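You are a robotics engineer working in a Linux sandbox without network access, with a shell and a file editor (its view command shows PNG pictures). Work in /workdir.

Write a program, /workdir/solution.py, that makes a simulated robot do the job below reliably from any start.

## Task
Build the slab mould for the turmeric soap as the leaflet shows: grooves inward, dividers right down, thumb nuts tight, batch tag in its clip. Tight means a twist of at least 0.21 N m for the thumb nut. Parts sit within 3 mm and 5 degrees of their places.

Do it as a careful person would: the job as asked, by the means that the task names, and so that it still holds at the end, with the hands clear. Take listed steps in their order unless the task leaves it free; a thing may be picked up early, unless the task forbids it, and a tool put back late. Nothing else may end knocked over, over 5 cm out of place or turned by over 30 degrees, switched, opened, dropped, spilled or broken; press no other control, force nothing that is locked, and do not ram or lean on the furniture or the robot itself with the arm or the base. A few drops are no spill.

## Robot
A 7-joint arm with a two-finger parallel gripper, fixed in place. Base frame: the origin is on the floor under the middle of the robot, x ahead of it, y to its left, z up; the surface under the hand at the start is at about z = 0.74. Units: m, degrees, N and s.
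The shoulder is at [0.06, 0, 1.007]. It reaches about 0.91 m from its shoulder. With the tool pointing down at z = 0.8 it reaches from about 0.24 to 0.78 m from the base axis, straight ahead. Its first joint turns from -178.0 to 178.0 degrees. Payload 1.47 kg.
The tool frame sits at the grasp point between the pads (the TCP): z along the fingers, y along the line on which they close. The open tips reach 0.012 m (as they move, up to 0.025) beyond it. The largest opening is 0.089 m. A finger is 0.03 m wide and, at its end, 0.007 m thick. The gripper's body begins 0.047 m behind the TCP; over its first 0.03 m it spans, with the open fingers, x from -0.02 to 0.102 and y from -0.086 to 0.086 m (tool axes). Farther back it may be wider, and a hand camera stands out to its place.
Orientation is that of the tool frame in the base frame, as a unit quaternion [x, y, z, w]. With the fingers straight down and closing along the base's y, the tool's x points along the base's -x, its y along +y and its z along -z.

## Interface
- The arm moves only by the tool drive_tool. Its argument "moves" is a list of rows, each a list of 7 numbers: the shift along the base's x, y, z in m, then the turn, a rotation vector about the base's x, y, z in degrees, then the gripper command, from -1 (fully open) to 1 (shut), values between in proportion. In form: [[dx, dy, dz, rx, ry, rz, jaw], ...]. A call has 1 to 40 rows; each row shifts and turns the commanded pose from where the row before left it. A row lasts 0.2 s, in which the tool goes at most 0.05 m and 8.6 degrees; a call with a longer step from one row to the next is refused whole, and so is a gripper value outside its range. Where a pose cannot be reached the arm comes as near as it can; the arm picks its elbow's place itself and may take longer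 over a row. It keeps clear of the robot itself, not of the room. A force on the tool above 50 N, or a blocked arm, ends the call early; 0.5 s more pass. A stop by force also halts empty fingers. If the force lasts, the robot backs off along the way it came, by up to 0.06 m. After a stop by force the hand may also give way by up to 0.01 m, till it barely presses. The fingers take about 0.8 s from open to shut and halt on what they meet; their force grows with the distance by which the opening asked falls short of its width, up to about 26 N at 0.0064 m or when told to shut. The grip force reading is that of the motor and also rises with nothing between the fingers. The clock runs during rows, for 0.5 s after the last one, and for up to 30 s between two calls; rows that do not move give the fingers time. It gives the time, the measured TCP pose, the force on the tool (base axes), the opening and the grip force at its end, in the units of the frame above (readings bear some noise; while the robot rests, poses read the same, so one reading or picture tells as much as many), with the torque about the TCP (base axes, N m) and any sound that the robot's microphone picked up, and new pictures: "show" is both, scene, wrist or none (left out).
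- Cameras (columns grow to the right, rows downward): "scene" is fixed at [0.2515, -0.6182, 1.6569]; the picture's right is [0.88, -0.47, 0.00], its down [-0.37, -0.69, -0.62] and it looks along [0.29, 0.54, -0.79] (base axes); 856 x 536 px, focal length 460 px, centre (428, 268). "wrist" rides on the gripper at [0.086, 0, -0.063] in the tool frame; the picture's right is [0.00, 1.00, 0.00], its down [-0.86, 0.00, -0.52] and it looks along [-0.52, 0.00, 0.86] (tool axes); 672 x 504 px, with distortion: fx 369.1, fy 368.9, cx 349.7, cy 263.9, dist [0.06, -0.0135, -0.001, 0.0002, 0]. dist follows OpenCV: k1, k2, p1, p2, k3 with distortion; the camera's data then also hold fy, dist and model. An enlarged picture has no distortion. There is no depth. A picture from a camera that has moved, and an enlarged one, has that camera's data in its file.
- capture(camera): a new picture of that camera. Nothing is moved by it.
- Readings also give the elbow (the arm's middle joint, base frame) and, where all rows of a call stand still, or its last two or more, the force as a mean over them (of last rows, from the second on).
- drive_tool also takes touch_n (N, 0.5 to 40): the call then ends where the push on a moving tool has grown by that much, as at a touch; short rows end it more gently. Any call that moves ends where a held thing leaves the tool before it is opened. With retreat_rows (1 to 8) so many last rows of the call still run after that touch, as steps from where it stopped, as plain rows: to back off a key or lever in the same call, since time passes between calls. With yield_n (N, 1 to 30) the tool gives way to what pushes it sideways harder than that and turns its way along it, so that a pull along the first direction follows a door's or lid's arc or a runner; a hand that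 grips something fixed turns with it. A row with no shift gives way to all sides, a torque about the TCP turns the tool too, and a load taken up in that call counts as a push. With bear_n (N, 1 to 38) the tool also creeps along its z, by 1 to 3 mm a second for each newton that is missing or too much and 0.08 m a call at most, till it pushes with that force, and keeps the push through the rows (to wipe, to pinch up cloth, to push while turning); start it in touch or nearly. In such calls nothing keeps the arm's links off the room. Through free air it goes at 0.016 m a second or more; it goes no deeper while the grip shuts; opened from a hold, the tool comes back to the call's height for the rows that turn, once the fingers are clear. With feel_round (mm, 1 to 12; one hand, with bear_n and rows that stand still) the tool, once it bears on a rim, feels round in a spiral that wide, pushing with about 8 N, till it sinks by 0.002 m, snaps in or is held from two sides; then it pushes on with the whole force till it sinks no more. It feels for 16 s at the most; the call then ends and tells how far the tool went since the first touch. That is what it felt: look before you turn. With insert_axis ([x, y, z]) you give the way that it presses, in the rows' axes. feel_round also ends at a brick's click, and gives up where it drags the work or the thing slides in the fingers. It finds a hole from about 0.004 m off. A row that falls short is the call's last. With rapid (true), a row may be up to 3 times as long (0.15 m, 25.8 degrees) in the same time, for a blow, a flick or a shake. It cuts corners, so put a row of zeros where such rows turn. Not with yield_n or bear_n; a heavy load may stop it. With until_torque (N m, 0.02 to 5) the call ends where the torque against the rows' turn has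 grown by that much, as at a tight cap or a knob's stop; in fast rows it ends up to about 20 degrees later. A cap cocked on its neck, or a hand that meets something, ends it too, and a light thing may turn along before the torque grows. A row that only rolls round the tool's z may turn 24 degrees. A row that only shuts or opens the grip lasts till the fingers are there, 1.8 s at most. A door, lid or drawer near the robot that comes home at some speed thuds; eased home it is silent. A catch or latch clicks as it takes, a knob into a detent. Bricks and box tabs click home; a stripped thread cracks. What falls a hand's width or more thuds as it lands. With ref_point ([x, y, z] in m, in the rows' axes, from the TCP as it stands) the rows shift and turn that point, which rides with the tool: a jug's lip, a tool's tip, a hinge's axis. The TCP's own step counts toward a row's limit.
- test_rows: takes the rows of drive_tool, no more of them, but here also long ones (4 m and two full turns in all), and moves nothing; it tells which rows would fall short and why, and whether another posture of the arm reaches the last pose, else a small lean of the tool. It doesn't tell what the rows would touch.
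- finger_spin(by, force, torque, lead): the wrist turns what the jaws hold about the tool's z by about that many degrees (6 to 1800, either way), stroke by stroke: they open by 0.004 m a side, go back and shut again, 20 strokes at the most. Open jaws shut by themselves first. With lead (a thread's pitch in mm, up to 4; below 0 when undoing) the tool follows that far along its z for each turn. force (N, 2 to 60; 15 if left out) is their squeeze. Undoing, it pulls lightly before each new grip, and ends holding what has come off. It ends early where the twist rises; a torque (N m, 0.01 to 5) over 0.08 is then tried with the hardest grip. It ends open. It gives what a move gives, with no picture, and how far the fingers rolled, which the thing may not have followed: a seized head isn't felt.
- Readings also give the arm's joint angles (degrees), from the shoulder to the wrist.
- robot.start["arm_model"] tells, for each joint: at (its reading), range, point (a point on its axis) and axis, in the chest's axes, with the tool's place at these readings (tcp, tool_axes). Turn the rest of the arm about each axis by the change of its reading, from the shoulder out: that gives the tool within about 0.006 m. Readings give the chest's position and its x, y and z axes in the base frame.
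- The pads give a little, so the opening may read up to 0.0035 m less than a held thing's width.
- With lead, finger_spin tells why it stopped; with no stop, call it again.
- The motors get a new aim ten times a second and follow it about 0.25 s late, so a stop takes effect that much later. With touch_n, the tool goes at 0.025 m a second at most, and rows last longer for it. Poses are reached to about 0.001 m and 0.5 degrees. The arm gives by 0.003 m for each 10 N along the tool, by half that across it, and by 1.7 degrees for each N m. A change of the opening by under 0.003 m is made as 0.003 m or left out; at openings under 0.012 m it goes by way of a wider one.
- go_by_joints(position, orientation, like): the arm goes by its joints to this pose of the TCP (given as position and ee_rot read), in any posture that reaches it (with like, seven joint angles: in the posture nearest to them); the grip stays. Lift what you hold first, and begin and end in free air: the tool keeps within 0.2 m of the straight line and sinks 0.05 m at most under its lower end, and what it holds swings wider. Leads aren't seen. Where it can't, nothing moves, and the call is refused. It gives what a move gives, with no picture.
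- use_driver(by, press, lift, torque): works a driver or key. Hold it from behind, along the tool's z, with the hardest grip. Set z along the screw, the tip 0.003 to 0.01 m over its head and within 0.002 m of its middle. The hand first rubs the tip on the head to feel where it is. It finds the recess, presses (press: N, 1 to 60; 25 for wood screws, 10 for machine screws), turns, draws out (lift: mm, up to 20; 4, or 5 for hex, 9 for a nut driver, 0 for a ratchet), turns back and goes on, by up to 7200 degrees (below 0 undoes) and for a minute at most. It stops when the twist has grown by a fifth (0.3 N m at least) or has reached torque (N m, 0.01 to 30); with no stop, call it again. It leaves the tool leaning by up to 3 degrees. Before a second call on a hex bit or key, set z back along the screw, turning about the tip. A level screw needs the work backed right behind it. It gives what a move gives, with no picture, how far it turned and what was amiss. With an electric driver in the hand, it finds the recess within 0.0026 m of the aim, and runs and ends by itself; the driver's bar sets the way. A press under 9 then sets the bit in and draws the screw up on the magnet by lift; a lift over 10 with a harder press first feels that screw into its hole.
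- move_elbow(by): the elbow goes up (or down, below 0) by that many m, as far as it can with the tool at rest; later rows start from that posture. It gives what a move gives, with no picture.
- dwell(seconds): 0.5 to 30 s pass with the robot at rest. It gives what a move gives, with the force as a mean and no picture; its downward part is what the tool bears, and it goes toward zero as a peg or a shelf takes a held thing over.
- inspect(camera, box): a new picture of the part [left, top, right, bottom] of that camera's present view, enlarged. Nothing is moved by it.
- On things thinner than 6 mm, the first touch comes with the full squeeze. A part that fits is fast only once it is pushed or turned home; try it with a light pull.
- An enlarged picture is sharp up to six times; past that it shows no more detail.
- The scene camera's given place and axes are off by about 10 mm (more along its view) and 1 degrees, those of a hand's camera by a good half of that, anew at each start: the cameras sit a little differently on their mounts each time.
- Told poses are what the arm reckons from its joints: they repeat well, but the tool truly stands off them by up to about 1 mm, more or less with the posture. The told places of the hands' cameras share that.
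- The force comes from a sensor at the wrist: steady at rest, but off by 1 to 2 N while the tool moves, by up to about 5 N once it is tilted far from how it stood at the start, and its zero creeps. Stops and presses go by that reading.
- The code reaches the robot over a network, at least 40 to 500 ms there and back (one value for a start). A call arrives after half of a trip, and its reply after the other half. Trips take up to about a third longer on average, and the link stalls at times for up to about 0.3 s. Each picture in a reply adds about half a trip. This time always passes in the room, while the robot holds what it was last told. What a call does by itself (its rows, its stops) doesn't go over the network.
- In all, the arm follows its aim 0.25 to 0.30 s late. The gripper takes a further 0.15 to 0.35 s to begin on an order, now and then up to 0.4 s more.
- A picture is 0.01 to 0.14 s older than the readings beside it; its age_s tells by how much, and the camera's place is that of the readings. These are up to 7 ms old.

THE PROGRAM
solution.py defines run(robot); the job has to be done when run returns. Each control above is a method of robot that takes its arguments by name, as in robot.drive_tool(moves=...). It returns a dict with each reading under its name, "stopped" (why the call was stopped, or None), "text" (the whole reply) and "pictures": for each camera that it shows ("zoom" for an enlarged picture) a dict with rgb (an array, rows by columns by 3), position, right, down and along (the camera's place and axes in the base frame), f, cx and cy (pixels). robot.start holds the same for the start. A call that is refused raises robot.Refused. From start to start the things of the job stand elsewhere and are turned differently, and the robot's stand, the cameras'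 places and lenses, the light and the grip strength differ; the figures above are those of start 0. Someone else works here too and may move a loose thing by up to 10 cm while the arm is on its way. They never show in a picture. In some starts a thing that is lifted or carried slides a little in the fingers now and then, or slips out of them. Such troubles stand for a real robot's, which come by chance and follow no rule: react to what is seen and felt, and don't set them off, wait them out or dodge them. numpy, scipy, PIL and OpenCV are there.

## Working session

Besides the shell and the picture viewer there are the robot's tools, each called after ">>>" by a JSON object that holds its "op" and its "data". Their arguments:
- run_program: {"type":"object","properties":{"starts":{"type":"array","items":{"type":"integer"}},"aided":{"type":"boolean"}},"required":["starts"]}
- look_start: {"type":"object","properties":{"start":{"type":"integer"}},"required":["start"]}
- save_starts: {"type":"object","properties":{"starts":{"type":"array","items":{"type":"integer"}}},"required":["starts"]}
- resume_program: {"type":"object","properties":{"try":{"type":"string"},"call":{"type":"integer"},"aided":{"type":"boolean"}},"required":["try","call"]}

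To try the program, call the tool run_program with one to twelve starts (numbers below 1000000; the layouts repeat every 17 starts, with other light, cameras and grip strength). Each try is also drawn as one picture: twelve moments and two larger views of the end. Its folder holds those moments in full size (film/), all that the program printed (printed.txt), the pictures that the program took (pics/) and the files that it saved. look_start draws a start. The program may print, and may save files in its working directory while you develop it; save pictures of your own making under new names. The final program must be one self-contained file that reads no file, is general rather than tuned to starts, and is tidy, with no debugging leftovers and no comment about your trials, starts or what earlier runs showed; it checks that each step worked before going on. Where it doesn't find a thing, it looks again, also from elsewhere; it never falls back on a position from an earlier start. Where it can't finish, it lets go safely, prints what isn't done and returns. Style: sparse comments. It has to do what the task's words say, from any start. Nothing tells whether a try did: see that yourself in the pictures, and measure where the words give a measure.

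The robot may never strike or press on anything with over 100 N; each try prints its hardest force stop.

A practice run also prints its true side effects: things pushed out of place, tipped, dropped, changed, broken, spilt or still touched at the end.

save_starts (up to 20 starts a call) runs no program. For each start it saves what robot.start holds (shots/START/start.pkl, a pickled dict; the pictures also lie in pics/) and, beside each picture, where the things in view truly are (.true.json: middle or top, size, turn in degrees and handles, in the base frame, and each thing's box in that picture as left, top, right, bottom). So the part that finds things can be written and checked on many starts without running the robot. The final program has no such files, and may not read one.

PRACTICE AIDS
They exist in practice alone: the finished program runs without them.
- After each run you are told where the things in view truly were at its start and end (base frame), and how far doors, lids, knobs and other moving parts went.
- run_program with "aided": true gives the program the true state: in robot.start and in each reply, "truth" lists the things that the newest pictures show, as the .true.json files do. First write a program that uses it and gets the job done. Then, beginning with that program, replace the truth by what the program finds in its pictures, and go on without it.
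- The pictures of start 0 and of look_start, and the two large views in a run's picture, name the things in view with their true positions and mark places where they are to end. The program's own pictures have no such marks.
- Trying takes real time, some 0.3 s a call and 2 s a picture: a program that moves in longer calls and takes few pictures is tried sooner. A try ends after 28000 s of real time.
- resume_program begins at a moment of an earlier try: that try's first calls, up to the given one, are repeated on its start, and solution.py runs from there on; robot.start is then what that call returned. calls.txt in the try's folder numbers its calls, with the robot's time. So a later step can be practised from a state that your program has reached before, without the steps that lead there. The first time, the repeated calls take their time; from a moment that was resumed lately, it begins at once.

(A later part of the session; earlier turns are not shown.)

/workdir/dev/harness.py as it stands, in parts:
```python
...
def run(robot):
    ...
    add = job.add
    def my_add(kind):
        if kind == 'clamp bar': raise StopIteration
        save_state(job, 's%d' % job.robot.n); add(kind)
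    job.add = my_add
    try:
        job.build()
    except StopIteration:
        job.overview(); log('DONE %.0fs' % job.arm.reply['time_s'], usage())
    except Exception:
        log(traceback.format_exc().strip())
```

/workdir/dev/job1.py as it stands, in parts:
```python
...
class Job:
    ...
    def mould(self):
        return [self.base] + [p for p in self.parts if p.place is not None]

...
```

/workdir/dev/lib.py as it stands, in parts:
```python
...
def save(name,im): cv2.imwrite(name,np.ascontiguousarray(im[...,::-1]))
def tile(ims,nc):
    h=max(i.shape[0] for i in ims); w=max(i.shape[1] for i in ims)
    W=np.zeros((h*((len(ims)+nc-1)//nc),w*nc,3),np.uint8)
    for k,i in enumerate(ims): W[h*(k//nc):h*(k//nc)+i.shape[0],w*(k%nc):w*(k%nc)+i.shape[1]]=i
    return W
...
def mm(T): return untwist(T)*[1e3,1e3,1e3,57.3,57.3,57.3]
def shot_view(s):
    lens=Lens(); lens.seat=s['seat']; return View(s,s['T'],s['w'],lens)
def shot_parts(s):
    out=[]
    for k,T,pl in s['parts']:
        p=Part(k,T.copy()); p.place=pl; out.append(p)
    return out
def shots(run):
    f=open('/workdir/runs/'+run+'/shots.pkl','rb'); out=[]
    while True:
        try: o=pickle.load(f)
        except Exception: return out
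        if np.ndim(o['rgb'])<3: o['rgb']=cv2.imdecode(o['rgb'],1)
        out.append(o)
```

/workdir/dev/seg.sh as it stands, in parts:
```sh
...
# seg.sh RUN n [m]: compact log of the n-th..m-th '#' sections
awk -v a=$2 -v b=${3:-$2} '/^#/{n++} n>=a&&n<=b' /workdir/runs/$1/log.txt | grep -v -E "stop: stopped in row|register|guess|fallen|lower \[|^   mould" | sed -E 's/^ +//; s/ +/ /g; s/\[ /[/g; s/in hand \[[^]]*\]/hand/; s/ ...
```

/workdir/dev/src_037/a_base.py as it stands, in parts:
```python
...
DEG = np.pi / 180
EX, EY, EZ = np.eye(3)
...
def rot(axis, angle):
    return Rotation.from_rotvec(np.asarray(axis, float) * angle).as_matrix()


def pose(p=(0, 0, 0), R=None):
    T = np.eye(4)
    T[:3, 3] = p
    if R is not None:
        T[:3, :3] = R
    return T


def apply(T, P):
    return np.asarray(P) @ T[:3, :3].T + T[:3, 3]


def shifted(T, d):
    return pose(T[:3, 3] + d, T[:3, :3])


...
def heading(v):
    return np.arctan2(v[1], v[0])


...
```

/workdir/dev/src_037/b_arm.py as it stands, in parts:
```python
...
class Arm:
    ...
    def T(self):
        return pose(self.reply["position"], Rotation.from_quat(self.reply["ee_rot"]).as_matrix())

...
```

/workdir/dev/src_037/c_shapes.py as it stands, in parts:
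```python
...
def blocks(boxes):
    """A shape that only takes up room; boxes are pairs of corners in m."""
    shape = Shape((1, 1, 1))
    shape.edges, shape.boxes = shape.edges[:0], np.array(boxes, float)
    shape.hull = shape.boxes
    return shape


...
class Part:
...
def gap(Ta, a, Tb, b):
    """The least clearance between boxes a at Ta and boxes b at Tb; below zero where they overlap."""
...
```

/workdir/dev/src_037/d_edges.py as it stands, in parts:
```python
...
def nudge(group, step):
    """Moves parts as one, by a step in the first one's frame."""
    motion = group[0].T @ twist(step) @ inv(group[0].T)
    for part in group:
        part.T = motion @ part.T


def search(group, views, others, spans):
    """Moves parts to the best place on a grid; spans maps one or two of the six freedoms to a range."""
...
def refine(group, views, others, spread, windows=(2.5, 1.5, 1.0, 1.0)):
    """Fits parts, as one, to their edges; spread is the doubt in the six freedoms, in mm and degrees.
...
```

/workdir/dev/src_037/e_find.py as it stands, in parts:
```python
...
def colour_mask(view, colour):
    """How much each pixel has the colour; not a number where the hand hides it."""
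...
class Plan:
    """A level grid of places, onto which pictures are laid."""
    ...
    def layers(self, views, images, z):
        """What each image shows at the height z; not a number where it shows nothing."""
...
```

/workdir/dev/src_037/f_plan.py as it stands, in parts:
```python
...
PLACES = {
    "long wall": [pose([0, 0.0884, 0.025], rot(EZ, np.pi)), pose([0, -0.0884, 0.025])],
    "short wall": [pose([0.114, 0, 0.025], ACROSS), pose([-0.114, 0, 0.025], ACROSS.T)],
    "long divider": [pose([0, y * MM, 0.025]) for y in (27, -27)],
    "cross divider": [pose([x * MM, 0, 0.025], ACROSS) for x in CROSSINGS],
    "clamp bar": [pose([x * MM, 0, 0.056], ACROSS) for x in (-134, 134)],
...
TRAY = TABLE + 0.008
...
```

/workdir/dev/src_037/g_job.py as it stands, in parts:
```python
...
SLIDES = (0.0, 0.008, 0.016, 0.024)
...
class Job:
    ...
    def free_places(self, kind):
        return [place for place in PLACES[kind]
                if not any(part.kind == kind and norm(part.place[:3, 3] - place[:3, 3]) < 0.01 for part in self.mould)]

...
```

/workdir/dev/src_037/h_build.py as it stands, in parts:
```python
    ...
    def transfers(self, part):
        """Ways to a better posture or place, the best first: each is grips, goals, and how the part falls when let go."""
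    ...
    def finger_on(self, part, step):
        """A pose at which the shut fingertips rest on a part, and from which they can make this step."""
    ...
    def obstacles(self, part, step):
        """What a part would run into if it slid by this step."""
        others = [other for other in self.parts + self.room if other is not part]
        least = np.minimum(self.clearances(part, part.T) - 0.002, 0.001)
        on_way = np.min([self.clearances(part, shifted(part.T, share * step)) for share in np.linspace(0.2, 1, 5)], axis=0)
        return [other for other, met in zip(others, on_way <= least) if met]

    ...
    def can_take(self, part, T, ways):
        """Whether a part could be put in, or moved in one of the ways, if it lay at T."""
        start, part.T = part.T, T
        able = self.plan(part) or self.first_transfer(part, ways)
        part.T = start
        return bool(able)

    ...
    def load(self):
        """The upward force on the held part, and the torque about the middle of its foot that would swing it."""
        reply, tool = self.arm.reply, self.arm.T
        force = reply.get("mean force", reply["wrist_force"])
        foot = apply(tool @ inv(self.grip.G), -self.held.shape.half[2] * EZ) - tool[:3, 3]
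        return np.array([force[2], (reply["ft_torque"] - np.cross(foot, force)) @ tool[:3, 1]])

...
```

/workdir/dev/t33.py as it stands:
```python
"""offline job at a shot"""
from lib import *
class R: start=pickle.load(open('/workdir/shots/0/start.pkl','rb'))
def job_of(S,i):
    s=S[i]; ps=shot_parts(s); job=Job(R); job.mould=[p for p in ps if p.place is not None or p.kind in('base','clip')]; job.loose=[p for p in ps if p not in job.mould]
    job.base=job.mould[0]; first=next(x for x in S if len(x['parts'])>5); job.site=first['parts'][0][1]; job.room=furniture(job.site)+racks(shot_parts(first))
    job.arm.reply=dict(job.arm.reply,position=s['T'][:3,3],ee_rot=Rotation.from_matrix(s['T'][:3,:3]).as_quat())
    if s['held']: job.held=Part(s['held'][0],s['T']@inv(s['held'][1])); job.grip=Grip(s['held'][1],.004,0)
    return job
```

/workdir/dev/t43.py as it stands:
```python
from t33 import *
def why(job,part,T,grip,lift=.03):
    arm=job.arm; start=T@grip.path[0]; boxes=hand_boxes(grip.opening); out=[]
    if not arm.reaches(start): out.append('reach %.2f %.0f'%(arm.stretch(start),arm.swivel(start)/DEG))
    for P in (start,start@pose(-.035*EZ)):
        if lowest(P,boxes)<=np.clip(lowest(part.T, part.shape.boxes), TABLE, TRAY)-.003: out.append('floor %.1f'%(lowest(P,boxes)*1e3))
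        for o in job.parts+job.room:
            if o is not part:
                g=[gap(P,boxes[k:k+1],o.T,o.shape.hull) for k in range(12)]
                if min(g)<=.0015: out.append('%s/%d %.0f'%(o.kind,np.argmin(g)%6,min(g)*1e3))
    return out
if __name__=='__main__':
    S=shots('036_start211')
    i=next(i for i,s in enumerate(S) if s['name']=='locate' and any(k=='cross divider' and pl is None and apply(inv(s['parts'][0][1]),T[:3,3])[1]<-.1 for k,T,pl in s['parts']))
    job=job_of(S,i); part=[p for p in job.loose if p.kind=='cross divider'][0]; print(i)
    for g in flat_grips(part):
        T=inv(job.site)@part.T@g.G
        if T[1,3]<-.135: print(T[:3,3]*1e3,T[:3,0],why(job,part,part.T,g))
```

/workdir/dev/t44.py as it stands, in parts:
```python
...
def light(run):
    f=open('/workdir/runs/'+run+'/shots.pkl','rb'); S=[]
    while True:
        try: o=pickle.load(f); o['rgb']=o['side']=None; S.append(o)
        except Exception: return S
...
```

View /tmp/m.png

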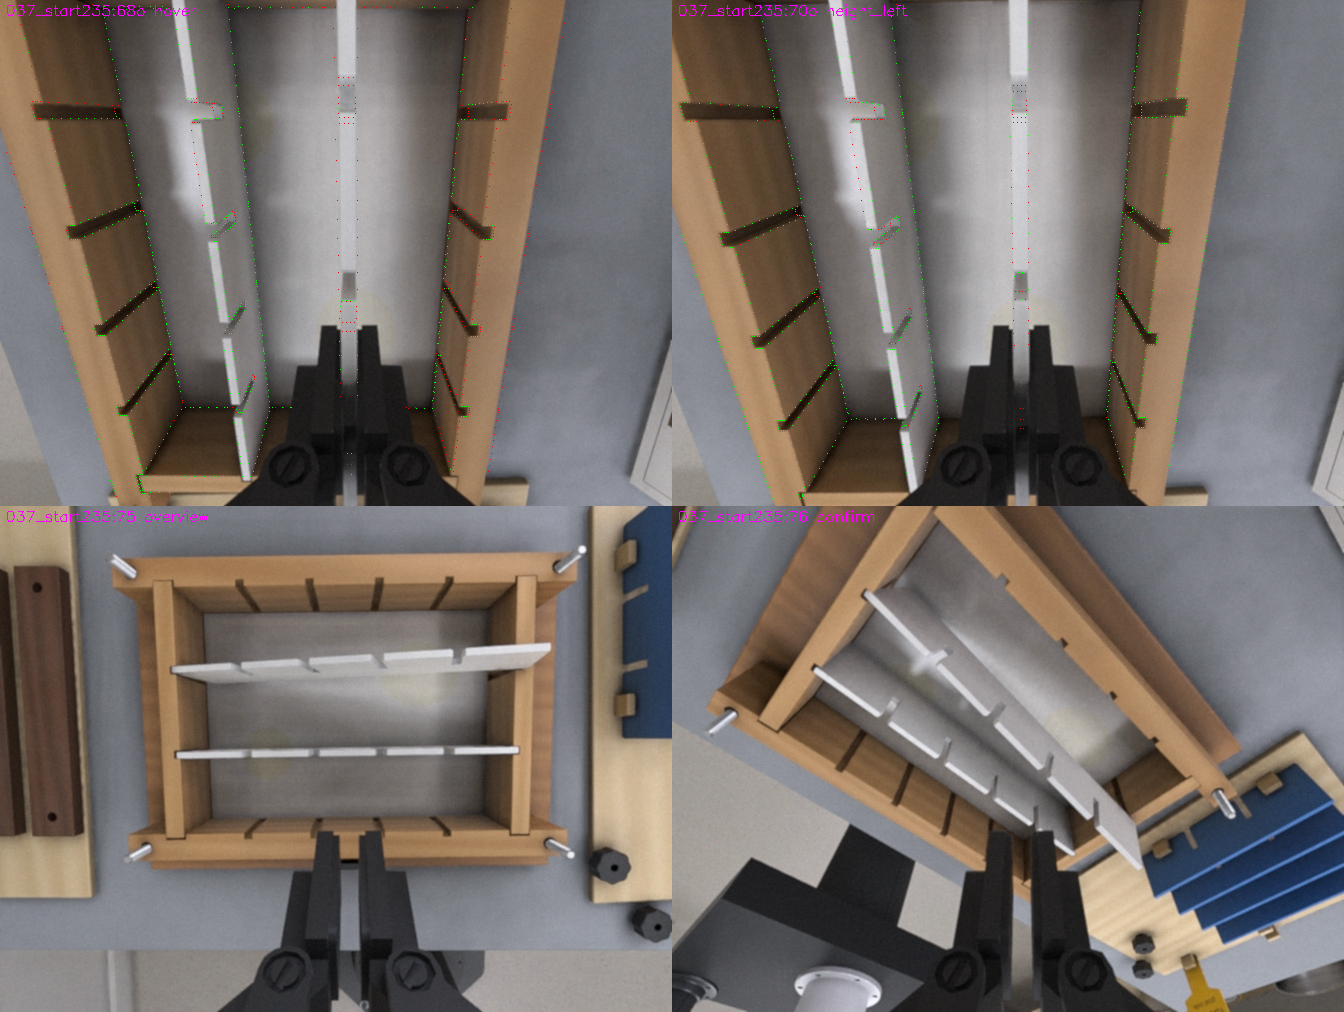

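```bash
cd /workdir/dev; cat lib.py; cat > t47.py <<'EOF'
"""swing hypotheses for held dividers: RUN:idx ..."""
from t33 import *
def fits(job,view,swings=(0,5,-5,10,-10,15,-15,20,-20)):
    part,pads=job.held,job.pads(); out=[]
    for slide,swing in product(SLIDES,swings):
        group=[Part('frame',pads),Part(part.kind,part.T)]
        nudge(group,[0,0,-slide,0,swing*DEG,0])
        for spans in [{2:.005,4:3*DEG},{0:.0014}]: search(group,[view],job.parts,spans)
        s,c=refine(group,[view],job.parts,[.7,.3,3,.1,1.5,.2])
        out.append((s,c,mm(inv(pads)@group[0].T)))
    return sorted(out,key=lambda o:-o[0])
if __name__=='__main__':
  for a in sys.argv[1:]:
    run,i=a.split(':'); S=shots(run); i=int(i); job=job_of(S,i); v=shot_view(S[i])
    print(a,job.held.kind)
    for s,c,d in fits(job,v)[:6]: print('  %.2f %d'%(s,c),d)
EOF
python t47.py 037_start235:67 037_start235:68 2>&1 | tail -20
```

```text
import sys, pickle, glob
sys.path.insert(0,'/workdir')
import numpy as np, cv2
VERB=[0]
def load(*names):
    g={'log':lambda *a: VERB[0] and print(*a),'mm':lambda T: g['untwist'](T)*[1e3,1e3,1e3,57.3,57.3,57.3]}
    fs=sorted(glob.glob('/workdir/src/*.py'))
    exec(compile(''.join(open(f).read() for f in fs),'allsrc','exec'),g)
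    return g
globals().update(load())
np.set_printoptions(precision=2,suppress=True,linewidth=170)
def save(name,im): cv2.imwrite(name,np.ascontiguousarray(im[...,::-1]))
def tile(ims,nc):
    h=max(i.shape[0] for i in ims); w=max(i.shape[1] for i in ims)
    W=np.zeros((h*((len(ims)+nc-1)//nc),w*nc,3),np.uint8)
    for k,i in enumerate(ims): W[h*(k//nc):h*(k//nc)+i.shape[0],w*(k%nc):w*(k%nc)+i.shape[1]]=i
    return W
KIND={'long mould wall':'long wall','short mould wall':'short wall','mould base':'base'}
def truth_parts(tr):
    out=[]
    for t in tr:
        k=KIND.get(t['name'],t['name'])
        if k not in SHAPES: continue
        c=np.array(t['centre'],float); yaw=t['yaw']*DEG
        if k=='base': c[2]=0.76
        if k=='clamp bar': yaw+=np.pi/2
        p=Part(k,pose(c,rot(EZ,yaw))); p.tilt=t.get('tilt',0); p.true=p.T.copy(); out.append(p)
    return out
def load_run(path):
    S=pickle.load(open(path+'/shots.pkl','rb')); lens=Lens()
    V={s['name']:View(s,s['T'],s['w'],lens) for s in S}
    parts=[]
    for s in S:
        for p in truth_parts(s['truth'] or []):
            if not any(q.kind==p.kind and np.linalg.norm(q.p-p.p)<0.005 for q in parts): parts.append(p)
    return V,parts,lens
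def overlay(view,parts,others=None,scale=1,gain=1):
    im=cv2.resize(np.clip(view.rgb*gain,0,255).astype(np.uint8),None,fx=scale,fy=scale,interpolation=cv2.INTER_CUBIC)
    for p in parts:
        t=Trace(p,view,parts if others is None else others,3)
        if not t.n: continue
        o,c=t.nearest(1.0)
        for uv,oo,cc in zip(t.uv,o,c):
            q=(uv+.5)*scale-.5
            cv2.circle(im,(int(round(q[0])),int(round(q[1]))),1 if scale>1 else 0,(0,255,0) if cc>.3 and abs(oo)<1 else (255,0,0),-1)
    return im
def mm(T): return untwist(T)*[1e3,1e3,1e3,57.3,57.3,57.3]
def shot_view(s):
    lens=Lens(); lens.seat=s['seat']; return View(s,s['T'],s['w'],lens)
def shot_parts(s):
    out=[]
    for k,T,pl in s['parts']:
        p=Part(k,T.copy()); p.place=pl; out.append(p)
    return out
def shots(run):
    f=open('/workdir/runs/'+run+'/shots.pkl','rb'); out=[]
    while True:
        try: o=pickle.load(f)
        except Exception: return out
        if np.ndim(o['rgb'])<3: o['rgb']=cv2.imdecode(o['rgb'],1)
        out.append(o)
037_start235:67 long divider
  0.79 84 [-0.35 -0.02 -1.23  0.02  1.92 -0.  ]
  0.78 84 [-0.16 -0.02 -0.78  0.02  1.35  0.  ]
  0.67 77 [-0.22  0.04 -6.96  0.02  5.67  0.04]
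  0.64 75 [-0.61  0.03 -3.13  0.01  7.38  0.04]
  0.60 75 [ -0.73   0.06 -10.24   0.01   8.55   0.04]
  0.57 91 [ -2.68   0.11 -19.81   0.02  17.11   0.08]
037_start235:68 long divider
  0.72 86 [-0.35  0.09 -6.72  0.   -7.15 -0.01]
  0.72 86 [-0.34  0.09 -6.68  0.   -7.25 -0.01]
  0.72 90 [  0.41   0.12  -0.9    0.01 -14.18  -0.  ]
  0.70 88 [  0.47   0.1   -2.28   0.01 -12.97  -0.  ]
  0.68 86 [ -0.57   0.11 -12.82  -0.    -1.62  -0.04]
  0.67 86 [ -0.6    0.11 -12.82  -0.    -1.55  -0.05]
```

```bash
cd /workdir; cat > dev/t48.py <<'EOF'
"""first hover measures of dividers over the runs"""
import glob,re,sys
rows=[]
for f in sorted(glob.glob('/workdir/runs/03[3-7]_*/log.txt')):
    kind=None; L=open(f).read().split('\n')
    for i,l in enumerate(L):
        m=re.match(r'# (\w+ \w+) \[',l)
        if m: kind=m.group(1); first=True; pick=None
        if l.startswith('# rearr'): kind=None
        if kind and 'divider' in kind:
            if re.search(r'\[\d+ pick',l) and 'in hand' in L[i+1]: pick=float(L[i+1].split(']')[1].split()[0])
            m=re.search(r'\[(\d+) hover',l)
            if m and first and 'in hand' in L[i+1]:
                first=False; h=L[i+1]; s=float(h.split(']')[1].split()[0]); d=[float(x) for x in h.split('[')[2].strip(' ]').split()]
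                j=next((j for j in range(i,len(L)) if L[j].startswith('# ')),len(L)); seg='\n'.join(L[i:j])
                rows.append((f.split('/')[3],m.group(1),kind,pick,s,d[0],d[2],seg.count('BACK OUT'),'NOT IN PLACE' in seg))
print(len(rows))
for r in rows:
    if abs(r[6])>3.5 or r[4]<.74 or r[4]<r[3]-.1 or r[7] or r[8]: print(*r)
EOF
python dev/t48.py
```

```text
268
033_start170 44 long divider 0.78 0.66 -0.2 0.1 0 False
033_start170 50 long divider 0.77 0.69 0.0 0.2 0 False
033_start172 56 cross divider 0.88 0.95 1.0 -5.7 0 False
033_start172 66 cross divider 0.91 0.85 0.6 -14.6 3 False
033_start173 44 long divider 0.7 0.66 0.1 0.3 0 False
033_start173 50 long divider 0.68 0.67 0.0 0.3 0 False
033_start173 56 cross divider 0.74 0.85 -0.0 -0.0 5 False
033_start173 94 cross divider 0.79 0.88 0.2 -0.0 1 False
033_start175 62 cross divider 0.92 0.96 1.2 -2.1 3 False
033_start177 50 long divider 0.84 0.79 0.4 -5.4 0 False
033_start178 63 cross divider 0.85 0.92 0.2 -4.2 0 False
033_start179 74 cross divider 0.97 0.97 -0.3 1.9 2 False
034_start181 112 long divider 0.9 0.78 0.2 -0.2 0 False
034_start182 56 long divider 0.74 0.72 0.1 -0.1 5 False
034_start186 58 long divider 0.71 0.69 -0.3 4.3 0 False
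034_start189 95 cross divider 0.87 0.95 -0.2 -27.7 0 False
035_start172 76 cross divider 0.9 0.9 1.0 -3.7 0 False
035_start173 46 long divider 0.65 0.7 0.1 0.0 0 False
035_start173 52 long divider 0.68 0.72 0.1 -0.0 0 False
035_start179 46 long divider 0.86 0.68 -0.1 0.0 0 False
035_start179 52 long divider 0.86 0.7 0.2 -0.2 0 False
035_start182 130 long divider 0.7 0.69 -1.3 -2.6 5 False
035_start182 184 long divider 0.75 0.73 -0.3 0.3 0 False
035_start189 52 long divider 0.73 0.71 -0.2 0.2 0 False
036_start205 46 long divider 0.83 0.71 0.1 -0.1 0 False
036_start205 52 long divider 0.79 0.72 0.3 -0.3 0 False
036_start205 58 cross divider 0.96 0.89 0.8 -5.6 0 False
036_start206 52 long divider 0.8 0.71 0.2 0.1 0 False
036_start207 76 cross divider 0.93 0.78 -0.2 5.2 0 False
036_start210 52 long divider 0.82 0.7 0.6 0.2 0 False
036_start211 54 long divider 0.69 0.65 0.4 -22.7 0 False
036_start211 67 cross divider 0.89 0.86 -1.6 -13.8 0 False
036_start212 46 long divider 0.8 0.71 0.2 -0.2 0 False
036_start214 76 cross divider 0.9 0.87 0.4 -5.2 0 False
036_start220 60 long divider 0.75 0.71 -0.4 -0.6 0 False
037_start182 85 long divider 0.68 0.6 0.1 0.1 0 False
037_start182 95 long divider 0.66 0.62 -0.0 -0.2 0 False
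037_start211 61 long divider 0.7 0.72 0.4 0.2 0 False
037_start211 67 long divider 0.69 0.68 -0.4 0.1 0 False
037_start211 99 cross divider 0.9 0.88 -0.4 -5.8 0 False
037_start227 190 long divider 0.81 0.72 0.7 -0.3 0 False
037_start230 66 long divider 0.71 0.72 -0.3 0.0 0 False
037_start235 61 long divider 0.83 0.57 0.1 -5.3 0 False
037_start235 68 long divider 0.85 0.57 0.0 -16.3 0 True
```

```bash
cd /workdir; for s in 227 235; do echo == $s; grep -A9 "^   drag" runs/037_start$s/trace.txt | grep "^   drag\|creep<drag\| drag<" | sed 's/  */ /g; s/<rearrange[^ ]*//; s/tilt.*yaw/yaw/; s/stopped in row/STOP/; s/: the force.*//' | awk 'NR%5!=2' | cut -c1-130; done
```

```text
== 227
 drag [-28.3 10. 0. ] [ -0. -0. -100.]
@199 460s creep<drag [468.1 -52.9 790.2] yaw -97.3 F [0. 0. 0.4] M [ 0. 1. -1.] w 6.0 STOP 9
@200 462s drag [468.7 -52.9 790.3] yaw -97.3 F [-2. 0.3 6.6] M [ 1. 5. -2.] w 6.0 
@201 464s creep<drag [443.1 -43.4 790.4] yaw -97.3 F [ 2.5 -1.1 7. ] M [-3. 1. -1.] w 6.0 
 drag [-29.5 -5.6 0. ] [ -0. -0. -100.]
@367 862s creep<drag [536.7 -6.7 798.4] yaw -90.7 F [0. 0.3 0.6] M [-10. 3. 1.] w 6.0 STOP 7
@368 864s drag [537.7 -6.8 797.9] yaw -90.7 F [-1.2 -0.2 5.2] M [-7. 14. 3.] w 5.6 
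@369 866s creep<drag [507.8 -12.1 795.1] yaw -90.8 F [ 0.5 -0.2 2.1] M [-5. 5. 1.] w 5.6 
 drag [-29.5 -5.6 0. ] [ -0. -0. -100.]
@452 1076s creep<drag [535.3 -6.6 798.2] yaw -90.7 F [-0.2 0.2 0.8] M [-9. 4. 3.] w 6.0 STOP 7
@453 1078s drag [536.4 -6.9 798.1] yaw -90.7 F [-0.7 -0.3 5.4] M [-6. 17. 5.] w 6.0 
@454 1080s creep<drag [505.7 -12.5 795.1] yaw -90.8 F [0.1 0. 1.8] M [-1. 4. 3.] w 6.0 
 drag [-29.5 -5.6 0. ] [ -0. -0. -100.]
@470 1131s creep<drag [528.3 -7.1 798.3] yaw -90.7 F [-0.1 0.1 0.9] M [-7. 5. 3.] w 6.0 STOP 7
@471 1132s drag [529. -7.1 798.2] yaw -90.7 F [-0.7 -0.2 5.3] M [-1. 15. 5.] w 6.0 
@472 1135s creep<drag [498.5 -12. 795.3] yaw -90.7 F [1.1 0. 2.3] M [-1. 10. 2.] w 6.0 
 drag [-59. -11.1 0. ] [ -0. -0. -100.]
@549 1337s creep<drag [535. -7.2 798. ] yaw -90.6 F [-0.3 0.6 1.2] M [-14. 4. 1.] w 6.4 STOP 7
@550 1339s drag [535.6 -7.3 797.9] yaw -90.6 F [-1.3 -0.1 5.4] M [-8. 9. 2.] w 6.4 
@551 1342s creep<drag [475.9 -17.6 794.6] yaw -90.6 F [0. 0.5 0.4] M [-7. 0. 1.] w 6.4 
 drag [-29.5 -5.6 0. ] [ -0. -0. -100.]
@567 1396s creep<drag [483.9 -7.2 799.4] yaw -90.9 F [-0.1 0.3 0.9] M [-11. 2. 2.] w 6.4 STOP 7
@568 1398s drag [484.8 -7.5 798.9] yaw -90.9 F [-0.5 0.3 5.7] M [-9. 14. 3.] w 6.4 
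@569 1400s creep<drag [454.3 -12.2 796.2] yaw -90.9 F [0.2 0.6 0.9] M [-12. -2. 0.] w 6.4 
 drag [-119.9 -5.7 0. ] [ 0. -0. -100.]
@646 1608s creep<drag [533.8 -6.9 801.7] yaw -0.8 F [-0.1 0.5 0.7] M [-8. 0. 1.] w 6.8 STOP 6
@647 1609s drag [534.4 -7. 801. ] yaw -0.8 F [-1.2 0.1 5.5] M [-5. 5. 5.] w 6.8 
@648 1615s creep<drag [413.1 -11.1 798.4] yaw -0.8 F [0. 0.7 1.9] M [-6. 3. 2.] w 6.8 
 drag [-179.8 -8.5 0. ] [ -0. -0. -100.]
@983 2333s creep<drag [568.5 -18.7 777.1] yaw -92.1 F [-0.1 0.8 1.2] M [-10. 3. 1.] w 6.0 STOP 8
@984 2334s drag [569.3 -18.7 777.1] yaw -92.1 F [-0.6 0.7 5.6] M [-8. -5. 0.] w 5.6 
@985 2341s creep<drag [442.3 -23.9 778.1] yaw -92.4 F [-0.7 0.3 2.6] M [-9. 1. -1.] w 6.0 STOP 28
== 235
 drag [-150. -3.1 0. ] [ -0. -0. -100.]
@830 2105s creep<drag [612.8 -18.9 786.5] yaw -91.8 F [-2.3 -1.5 -0.3] M [ 14. -30. 3.] w 5.5 STOP 8
@831 2106s drag [613.5 -19.1 786.1] yaw -91.8 F [-2.5 -1. 3.5] M [ 17. -22. 3.] w 5.5 
@832 2111s creep<drag [513.5 -21.4 785.3] yaw -92.0 F [-2.4 -1.3 2.3] M [ 13. -26. 1.] w 5.5 STOP 23
 drag [150. -0.8 0. ] [ -1.2 -25.9 -96.6]
@908 2264s creep<drag [512. -28.9 784. ] yaw 177.7 F [-2. -1. 0.1] M [ 15. -27. 10.] w 6.0 STOP 9
@909 2265s drag [512.2 -29. 783.8] yaw 177.7 F [-3.9 -1.4 6. ] M [ 16. -18. 13.] w 6.4 
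@910 2267s creep<drag [538.5 -29.2 783.3] yaw 177.7 F [-3. -1.7 3.7] M [ 12. -26. 11.] w 6.0 STOP 7
 drag [-90. 0.7 0. ] [ 2.1 50. -86.6]
@927 2303s creep<drag [535.5 -19.6 785.5] yaw -2.5 F [-2.1 -1.4 -0.4] M [ 21. -26. -13.] w 6.0 STOP 9
@928 2305s drag [536. -20.2 785.1] yaw -2.5 F [-3.1 -1.7 4.9] M [ 22. -17. -11.] w 6.0 
@929 2309s creep<drag [447.2 -20.5 784.3] yaw -2.7 F [-1. -2.4 2.8] M [ 17. -32. -16.] w 6.0 
 drag [149.8 -8. 0. ] [ -0. -0. -100.]
@945 2341s creep<drag [448.5 -21.2 784.7] yaw -92.9 F [-2.6 -1.1 0. ] M [ 12. -33. 3.] w 5.5 STOP 7
@946 2342s drag [449. -21.3 784.6] yaw -92.9 F [-4.3 -1.2 6. ] M [ 17. -23. 6.] w 5.5 
@947 2345s creep<drag [479.5 -23.7 784. ] yaw -92.8 F [-4.3 -1.8 3. ] M [ 16. -43. 14.] w 5.5 STOP 9
```

```bash
cd /workdir/dev; sed -n 1,75p ../src/c_shapes.py; grep -n "^def \|^class " ../src/d_edges.py ../src/c_shapes.py; grep -n "def refine" -A32 ../src/d_edges.py;  grep -n "def search" -A28 ../src/d_edges.py
```

```text
# ---------------------------------------------------------------- shapes

class Shape:
    """A block with notches and upright holes, in mm: kept as boxes and as points along its edges."""

    def __init__(self, size, cuts=(), holes=(), rounding=0.6, centre=(0, 0, 0)):
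        self.half = np.array(size) / 2 * MM
        self.rounding = rounding * MM
        self.edges = np.zeros((0, 4, 3))
        cuts = np.array(cuts, float).reshape(-1, 2, 3) * MM
        grid = [np.unique(np.clip(np.r_[-h, h, cuts[:, :, a].ravel()], -h, h)) for a, h in enumerate(self.half)]
        middles = np.stack(np.meshgrid(*[(g[1:] + g[:-1]) / 2 for g in grid], indexing="ij"), -1)
        full = np.ones(middles.shape[:3], bool)
        for lo, hi in cuts:
            full &= ~((middles > lo) & (middles < hi)).all(-1)
        self.boxes = np.array([[[g[i + k] for g, i in zip(grid, cell)] for k in (0, 1)] for cell in np.argwhere(full)])
        full = np.pad(full, 1)
        for a, b, c in ((0, 1, 2), (1, 2, 0), (2, 0, 1)):
            cells, axes = full.transpose(a, b, c), np.eye(3)[[a, b, c]]
            for i, j, k in np.ndindex(len(grid[a]) - 1, len(grid[b]), len(grid[c])):
                around = cells[i + 1, j:j + 2, k:k + 2]
                if around.sum() == 1 and grid[a][i + 1] - grid[a][i] > 2.5 * MM:
                    u, v = 1 - 2 * np.argwhere(around)[0]
                    ends = [[s, grid[b][j], grid[c][k]] @ axes for s in grid[a][i:i + 2]]
                    self.add_line(*ends, u * axes[1], v * axes[2])
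        for x in holes:
            for side in (-1, 1):
                self.add_ring(np.array([x * MM, 0, side * self.half[2]]), -4 * MM, side * EZ)
        self.edges[:, 0] += np.array(centre) * MM
        self.boxes += np.array(centre) * MM
        self.hull = np.array([[self.boxes[:, 0].min(0), self.boxes[:, 1].max(0)]])

    def add_line(self, a, b, face, other):
        length = norm(b - a)
        n = int(np.clip(np.sqrt(length / MM) * 1.5, 4, 30))
        rows = [[a + s * (b - a), (b - a) / length, face, other] for s in (np.arange(n) + 0.75) / (n + 0.5)]
        self.edges = np.concatenate([self.edges, rows])

    def add_ring(self, centre, radius, face, n=16, lobes=0.0):
        """A rim round an upright axis; a radius below zero is a hole's."""
        rows = []
        for angle in 2 * np.pi * np.arange(n) / n:
            ray, r = rot(EZ, angle) @ EX, abs(radius) + lobes * np.cos(8 * angle)
            along = unit(r * np.cross(EZ, ray) - 8 * lobes * np.sin(8 * angle) * ray)
            rows.append([centre + r * ray, along, face, np.sign(radius) * np.cross(along, EZ)])
        self.edges = np.concatenate([self.edges, rows])


def grooves(places, width, face):
    return [[(x - width / 2, face - 4, -99), (x + width / 2, 99, 99)] for x in places]


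def slots(places, side):
    """Slots to the middle from the top (side 1) or the bottom (side -1), with wider mouths."""
    return [np.sort([(x - half, -99, side * z), (x + half, 99, side * 99)], axis=0)
            for x in places for half, z in ((2.7, -0.5), (3.7, 22.6))]


STUDS = np.array([(-134, -88, 0), (-134, 88, 0), (134, 88, 0), (134, -88, 0)]) * MM
STUD_HEIGHT = 0.073
SHEET = np.array([(-108, -79, 0), (108, -79, 0), (108, 79, 0), (-108, 79, 0)]) * MM
CROSSINGS = (-66, -22, 22, 66)


def base_shape():
    shape = Shape((320, 240, 20), rounding=0, centre=(0, 0, -10))
    shape.edges = shape.edges[:0]
    for a, b in zip(SHEET, np.roll(SHEET, 1, 0)):
        shape.add_line(a, (a + b) / 2, EZ, EZ)
        shape.add_line((a + b) / 2, b, EZ, EZ)
    studs = [[p - [0.003, 0.003, 0], p + [0.003, 0.003, STUD_HEIGHT]] for p in STUDS]
    shape.boxes = shape.hull = np.concatenate([shape.boxes, studs])
    return shape
../src/d_edges.py:8:class Lens:
../src/d_edges.py:27:class View:
../src/d_edges.py:82:class Trace:
../src/d_edges.py:143:def traces(group, views, others, reach):
../src/d_edges.py:148:def nudge(group, step):
../src/d_edges.py:155:def search(group, views, others, spans):
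../src/d_edges.py:171:def solve(J, offset, clear, total, window):
../src/d_edges.py:181:def refine(group, views, others, spread, windows=(2.5, 1.5, 1.0, 1.0)):
../src/d_edges.py:197:def register(view, known, others=()):
../src/d_edges.py:207:def calibrate(lens, base, loose, views, windows):
../src/d_edges.py:233:def blur_of(part, views):
../src/c_shapes.py:5:class Shape:
../src/c_shapes.py:51:def grooves(places, width, face):
../src/c_shapes.py:55:def slots(places, side):
../src/c_shapes.py:67:def base_shape():
../src/c_shapes.py:78:def nut_shape():
../src/c_shapes.py:90:def tag_shape():
../src/c_shapes.py:105:def blocks(boxes):
../src/c_shapes.py:127:class Part:
../src/c_shapes.py:140:def gripper_boxes(opening):
../src/c_shapes.py:150:def fingertips(opening):
../src/c_shapes.py:163:def gap(Ta, a, Tb, b):
../src/c_shapes.py:176:def hand_boxes(opening):
181:def refine(group, views, others, spread, windows=(2.5, 1.5, 1.0, 1.0)):
182-    """Fits parts, as one, to their edges; spread is the doubt in the six freedoms, in mm and degrees.
183-
184-    Returns the share of the visible edge points that are borne out, and their number.
185-    """
186-    doubt, total = np.array(spread) * [MM, MM, MM, DEG, DEG, DEG], np.zeros(6)
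187-    for window in windows:
188-        found = traces(group, views, others, int(2 * window + 1))
189-        if not found:
190-            return 0.0, 0
191-        J = np.vstack([trace.by_part for trace in found]) * doubt
192-        step, fit = solve(J, *np.hstack([trace.nearest(window) for trace in found]), total, window)
193-        nudge(group, step * doubt)
194-    return fit.mean(), len(fit)
195-
196-
197-def register(view, known, others=()):
198-    """Takes the arm's small errors out of a view, by parts whose places are known."""
199-    group = [Part(part.kind, part.T) for part in known]
200-    search(group, [view], [*group, *others], {0: 0.003, 1: 0.003})
201-    support, count = refine(group, [view], [*group, *others], [1.5, 1.5, 1, 0.2, 0.2, 0.3])
202-    log('   register %.2f %d' % (support, count), mm(inv(known[0].T) @ group[0].T))  # dev
203-    if support > 0.7 and count > 60:
204-        view.told = known[0].T @ inv(group[0].T) @ view.told
205-
206-
207-def calibrate(lens, base, loose, views, windows):
208-    """Fits the camera's seat together with the base, the loose parts and the fingertips. Returns the support."""
209-    parts = [base] + loose
210-    spreads = [[10, 10, 10, 1.2, 1.2, 1.2], [5, 5, 3, 0.1, 0.1, 2]] + [[2, 2, 2, 2, 2, 2]] * len(loose)
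211-    doubt = (np.array(spreads) * [MM, MM, MM, DEG, DEG, DEG]).ravel()
212-    total = np.zeros(len(doubt))
213-    for window in windows:
155:def search(group, views, others, spans):
156-    """Moves parts to the best place on a grid; spans maps one or two of the six freedoms to a range."""
157-    found = traces(group, views, others, 1)
158-    if not found:
159-        return
160-    lever = np.percentile(np.abs(np.vstack([trace.by_part for trace in found])), 98, axis=0)
161-    reach = min(70, 3 + int(sum(lever[k] * span for k, span in spans.items())))
162-    step, most = (0.4, 200) if len(spans) == 1 else (1.2, 30)
163-    axes = [np.linspace(-span, span, 2 * int(min(most, lever[k] * span / step + 1)) + 1) for k, span in spans.items()]
164-    moves = np.zeros((np.prod([len(axis) for axis in axes]), 6))
165-    moves[:, list(spans)] = np.stack(np.meshgrid(*axes), -1).reshape(-1, len(axes))
166-    votes = sum(trace.votes(moves) for trace in traces(group, views, others, reach))
167-    far = sum((moves[:, k] / span) ** 2 for k, span in spans.items())
168-    nudge(group, moves[np.argmax(votes - far)])
169-
170-
171-def solve(J, offset, clear, total, window):
172-    """One robust step of least squares in units of the doubt, and how well each point fits; total is the way so far."""
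173-    step = np.zeros(len(total))
174-    for scale in np.array([1.0, 0.7, 0.5, 0.5]) * window + 0.3:
175-        weight = clear / (1 + ((offset - J @ step) / scale) ** 2) ** 2
176-        step = np.linalg.solve(J.T * weight @ J + np.eye(len(total)), J.T * weight @ offset - total)
177-    total += step
178-    return step, np.minimum(1, clear / 0.3) * np.exp(-0.5 * (offset - J @ step) ** 2)
179-
180-
181-def refine(group, views, others, spread, windows=(2.5, 1.5, 1.0, 1.0)):
182-    """Fits parts, as one, to their edges; spread is the doubt in the six freedoms, in mm and degrees.
183-
```

```bash
cd /workdir/dev; sed -n 105,175p ../src/c_shapes.py; cat > t49.py <<'EOF'
"""tray outlines relative to the racks"""
from t33 import *
import os
runs={}
for d in sorted(glob.glob('/workdir/runs/03[2-7]_*')):
    if os.path.exists(d+'/shots.pkl'): runs[int(d.split('start')[1])%17]=d
def first(d):
    f=open(d+'/shots.pkl','rb'); S=[]
    while True:
        o=pickle.load(f); o['rgb']=cv2.imdecode(o['rgb'],1); S.append(o)
        if len(o['parts'])>5: return S
ims=[]
for lay,d in sorted(runs.items()):
    S=first(d); ps=shot_parts(S[-1]); site=ps[0].T
    V=[]
    for s in S:
        if s['name'] in('<listcomp>','survey','overview'): s=dict(s,seat=S[-1]['seat']); v=shot_view(s); v.lens.cast=S[-1]['cast']; V.append(v)
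    out=[]
    for kind in('cross divider','long divider'):
        p=min((p for p in ps if p.kind==kind),key=lambda p:norm(p.p-site[:3,3]))
        F=pose(p.p,rot(EZ,heading(p.T[:3,1]*np.sign(p.T[:3,1]@site[:3,0]))))
        plan=Plan(F,(-.27,-.27),(.27,.27))
        im=np.stack([np.nanmedian(plan.layers(V,[np.where(np.isnan(colour_mask(v,'wood')),np.nan,v.rgb[...,c]).astype(np.float32) for v in V],TRAY),0) for c in range(3)],-1)
        im=np.nan_to_num(im).astype(np.uint8).copy()
        lo,hi=((-.027,-.225),(.24,.1)) if kind[0]=='c' else ((-.16,-.16),(.115,.16))
        cv2.rectangle(im,tuple(int((a+.27)/.0015) for a in lo),tuple(int((a+.27)/.0015) for a in hi),(255,0,0),1)
        im=im[::-1].copy(); cv2.putText(im,str(lay),(5,20),0,.6,(255,0,255),2); ims.append(cv2.resize(im,(270,270),interpolation=cv2.INTER_AREA))
    
save('/tmp/m.png',tile(ims[:24],6)); print(sorted(runs))
EOF
python t49.py 2>&1 | grep -v Warn | tail -3
```

```text
def blocks(boxes):
    """A shape that only takes up room; boxes are pairs of corners in m."""
    shape = Shape((1, 1, 1))
    shape.edges, shape.boxes = shape.edges[:0], np.array(boxes, float)
    shape.hull = shape.boxes
    return shape


SHAPES = {
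    "frame": blocks([[(0, 0, 0), (0, 0, 0)]]),
    "base": base_shape(),
    "clip": Shape((35, 13.4, 13.6), [[(-12.5, -2, -99), (12.5, 2, 99)]], centre=(0, -110, 6.8)),
    "long wall": Shape((292, 18, 50), grooves((-114, 114), 13.4, 9) + grooves(CROSSINGS, 5.4, 9), holes=(-134, 134)),
    "short wall": Shape((164.6, 12, 50), grooves((-27, 27), 5.4, 6)),
    "long divider": Shape((222.6, 4, 50), slots(CROSSINGS, 1), rounding=0.3),
    "cross divider": Shape((164.6, 4, 50), slots((-27, 27), -1), rounding=0.3),
    "clamp bar": Shape((208, 34, 12), holes=(-88, 88)),
    "thumb nut": nut_shape(),
    "batch tag": tag_shape(),
}


class Part:
    def __init__(self, kind, T, shape=None):
        self.kind = kind
        self.shape = shape or SHAPES[kind]
        self.T = T
        self.place = None
        self.support, self.examined = 1.0, False

    @property
    def p(self):
        return self.T[:3, 3]


def gripper_boxes(opening):
    """The fingers, their links and the body, in the tool frame."""
    y, tip = opening / 2, tip_reach(opening)
    half = np.array([[(-0.015, y, tip - 0.034), (0.015, y + 0.010, tip)],
                     [(-0.016, y, tip - 0.052), (0.016, y + 0.016, tip - 0.034)],
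                     [(-0.019, y, tip - 0.075), (0.019, y + 0.030, tip - 0.052)],
                     [(-0.020, 0.0, -0.12), (0.020, y / 2 + 0.052, tip - 0.070)]])
    return np.concatenate([half, np.sort(half * [1, -1, 1], axis=1)])


def fingertips(opening):
    """The outline of the nearly shut fingers, a known target in the tool frame."""
    shape = Shape((1, 1, 1), rounding=0, centre=(0, 0, -200))
    shape.edges = shape.edges[:0]
    for side in (-1, 1):
        for x, inner, outer, top in ((15, 2, 7, 23.4), (10, 8, 13.5, 11.3)):
            corners = [(x, inner, top), (x, outer, top), (x, outer, top - 16)]
            a, b, c = (np.array(corners) * MM + opening / 2 * EY) * [1, side, 1]
            shape.add_line(a, b, EX, EZ)
            shape.add_line(b, c, EX, side * EY)
    return shape


def gap(Ta, a, Tb, b):
    """The least clearance between boxes a at Ta and boxes b at Tb; below zero where they overlap."""
    T = inv(Ta) @ Tb
    R = T[:3, :3]
    x, y, z = R
    across = np.array([[0 * x, -z, y], [z, 0 * x, -x], [-y, x, 0 * x]]).transpose(1, 0, 2).reshape(3, 9)
    lengths = norm(across, axis=0)
    axes = np.c_[np.eye(3), R, across[:, lengths > 0.01] / lengths[lengths > 0.01]]
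    between = np.abs((apply(T, b.mean(1))[None] - a.mean(1)[:, None]) @ axes)
    reach_a, reach_b = (a[:, 1] - a[:, 0]) / 2 @ np.abs(axes), (b[:, 1] - b[:, 0]) / 2 @ np.abs(R.T @ axes)
    return (between - reach_a[:, None] - reach_b).max(2).min()


  im=np.stack([np.nanmedian(plan.layers(V,[np.where(np.isnan(colour_mask(v,'wood')),np.nan,v.rgb[...,c]).astype(np.float32) for v in V],TRAY),0) for c in range(3)],-1)
[0, 1, 2, 3, 4, 5, 6, 7, 8, 9, 10, 11, 12, 13, 14, 15, 16]
```

View /tmp/m.png

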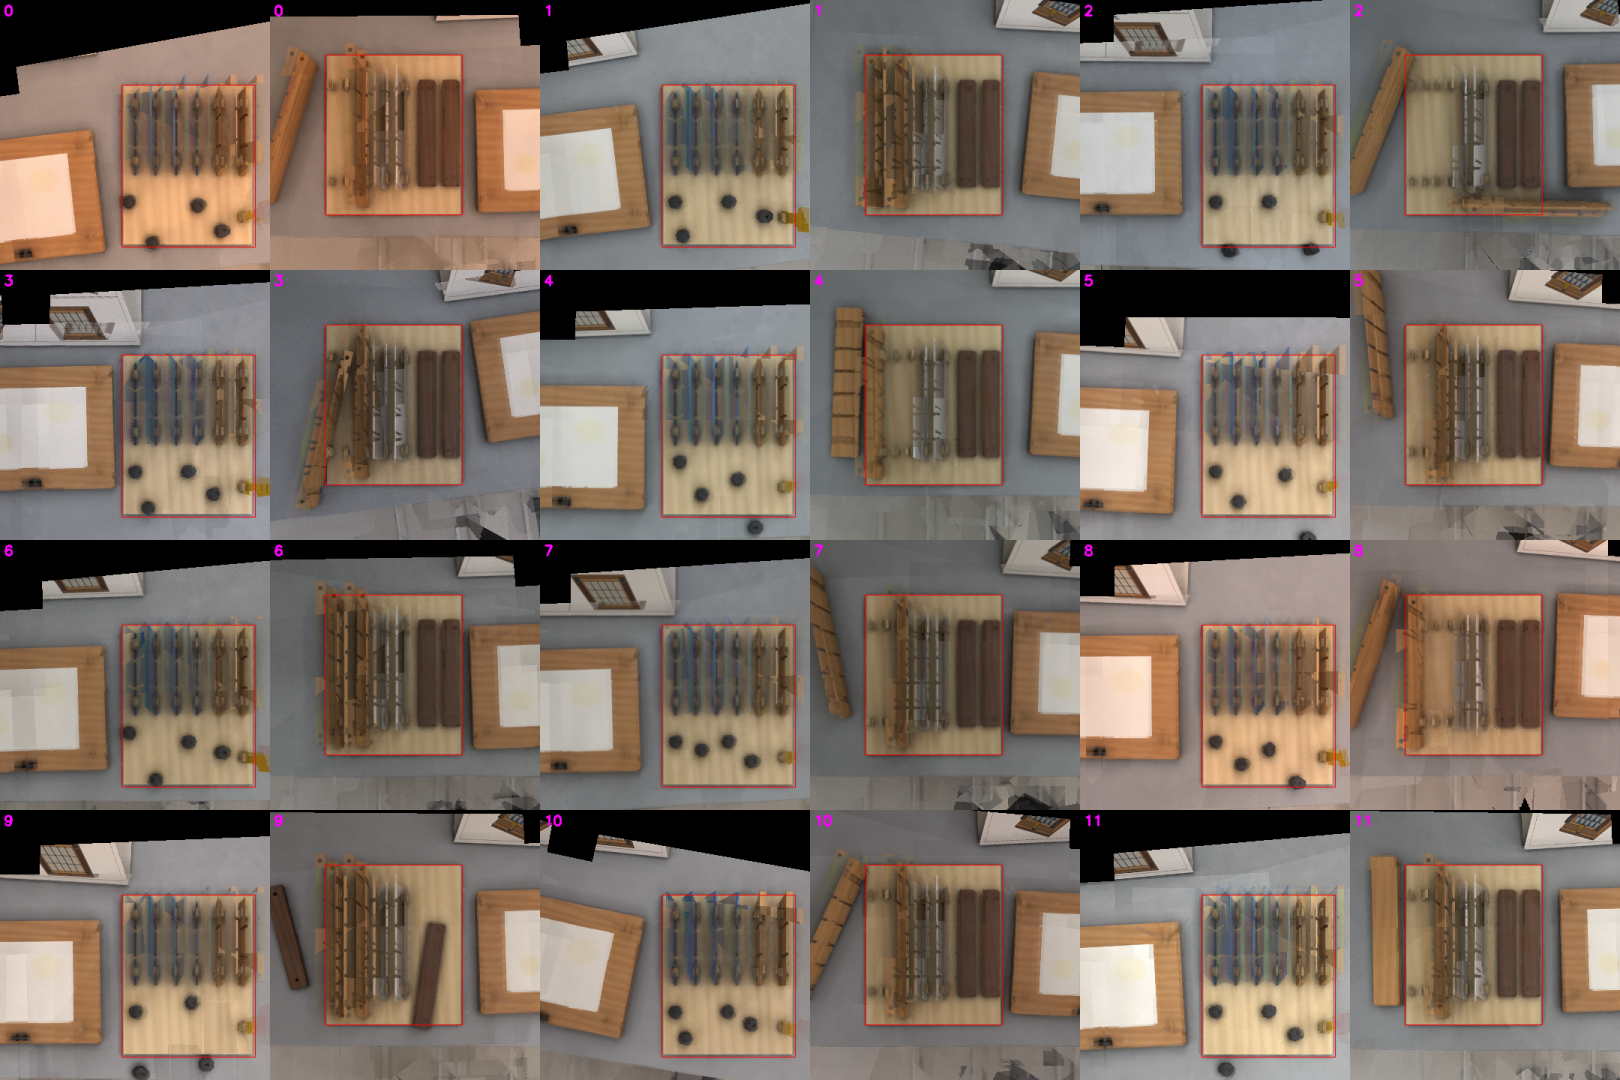

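```bash
cd /workdir/dev; for s in 182 222 227 235; do echo $s $(grep -B8 "^# rearrange" ../runs/037_start$s/log.txt | grep STATE | awk '{print $2}' | tr '\n' ' '); done
cat > t50.py <<'EOF'
"""planner at a saved state: RUN/sNNN kind"""
from t44 import *
from t43 import why
def state(path):
    s=pickle.load(open('/workdir/runs/'+path+'.pkl','rb')); job=Job(R); vars(job.lens).update(s['lens']); vars(job.arm).update(s['arm'])
    def P(k,T,pl,sup,ex,boxes):
        p=Part(k,T,None if boxes is None else blocks(boxes)); p.place,p.support,p.examined=pl,sup,True; return p
    job.mould,job.loose,job.room=([P(*x) for x in s[k]] for k in('mould','loose','room')); job.base,job.site=job.mould[0],s['site']
    if 'boards' in globals() and not any(p.kind=='board' for p in job.room):
        first=next(x for x in light(path.split('/')[0]) if len(x['parts'])>5); job.room+=boards(shot_parts(first),job.site)
    kind=next(k for k in PLACES if job.free_places(k))
    return job,min((p for p in job.loose if p.kind==kind),key=lambda p:p.T[2,2])
if __name__=='__main__':
  for a in sys.argv[1:]:
    job,part=state(a); S=inv(job.site)
    print('==',a,part.kind,np.round((S@part.T)[:3,3]*1e3),np.round(part.T[2,:3]*100),'%.0f'%(heading((S@part.T)[:3,0])/DEG))
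    print('  near',[(p.kind,np.round(apply(S,p.p)*1e3).astype(int).tolist()) for p in job.loose+job.room if p is not part and gap(part.T,part.shape.hull,p.T,p.shape.hull)<.06])
    ways=job.transfers(part); print('  ways',[(len(g),len(o)) for g,o,_ in ways])
    for t in(0,4,8,12,16):
      for L in(.06,.12,.18):
        step=rot(EZ,t*DEG)@-job.site[:3,1]*L
        print('   ',t,L,[o.kind for o in job.obstacles(part,step)],job.finger_on(part,step) is not None,job.can_take(part,shifted(part.T,step),ways))
EOF
python t50.py $(grep -B8 "^# rearrange" ../runs/037_start222/log.txt | grep STATE | awk '{print "037_start222/"$2}' | head -1)
```

```text
182 s603 s620 s636 s694 s760 s827 s852 s910 s977 s1044 s1069 s1127
222 s451 s467 s508 s561 s614 s665 s718 s769 s820
227 s184 s213 s263 s324 s363 s379 s437 s466 s484 s534 s563 s581 s631 s658 s979 s995
235 s816 s843 s874 s904 s922 s941 s959
== 037_start222/s451 cross divider [190.  48. -13.] [-1. 98. 19.] 86
  near [('thumb nut', [214, -80, -4]), ('leaflet', [0, 170, -20]), ('rack', [272, 49, 12]), ('rack', [231, 54, 12])]
  ways [(108, 6), (1710, 3)]
    0 0.06 ['thumb nut', 'rack'] True False
    0 0.12 ['thumb nut', 'thumb nut', 'rack'] True False
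    0 0.18 ['thumb nut', 'thumb nut', 'rack'] True True
    4 0.06 ['thumb nut', 'rack'] True False
    4 0.12 ['thumb nut', 'thumb nut', 'rack'] False False
    4 0.18 ['thumb nut', 'thumb nut', 'rack'] False True
    8 0.06 ['thumb nut', 'rack'] True False
    8 0.12 ['thumb nut', 'thumb nut', 'rack'] False False
    8 0.18 ['thumb nut', 'thumb nut', 'rack'] False True
    12 0.06 ['thumb nut', 'rack'] True False
    12 0.12 ['thumb nut', 'thumb nut', 'rack'] False True
    12 0.18 ['thumb nut', 'thumb nut', 'rack'] False True
    16 0.06 ['thumb nut', 'rack'] True False
    16 0.12 ['thumb nut', 'thumb nut', 'rack'] False True
    16 0.18 ['thumb nut', 'thumb nut', 'rack', 'rack'] True True
```

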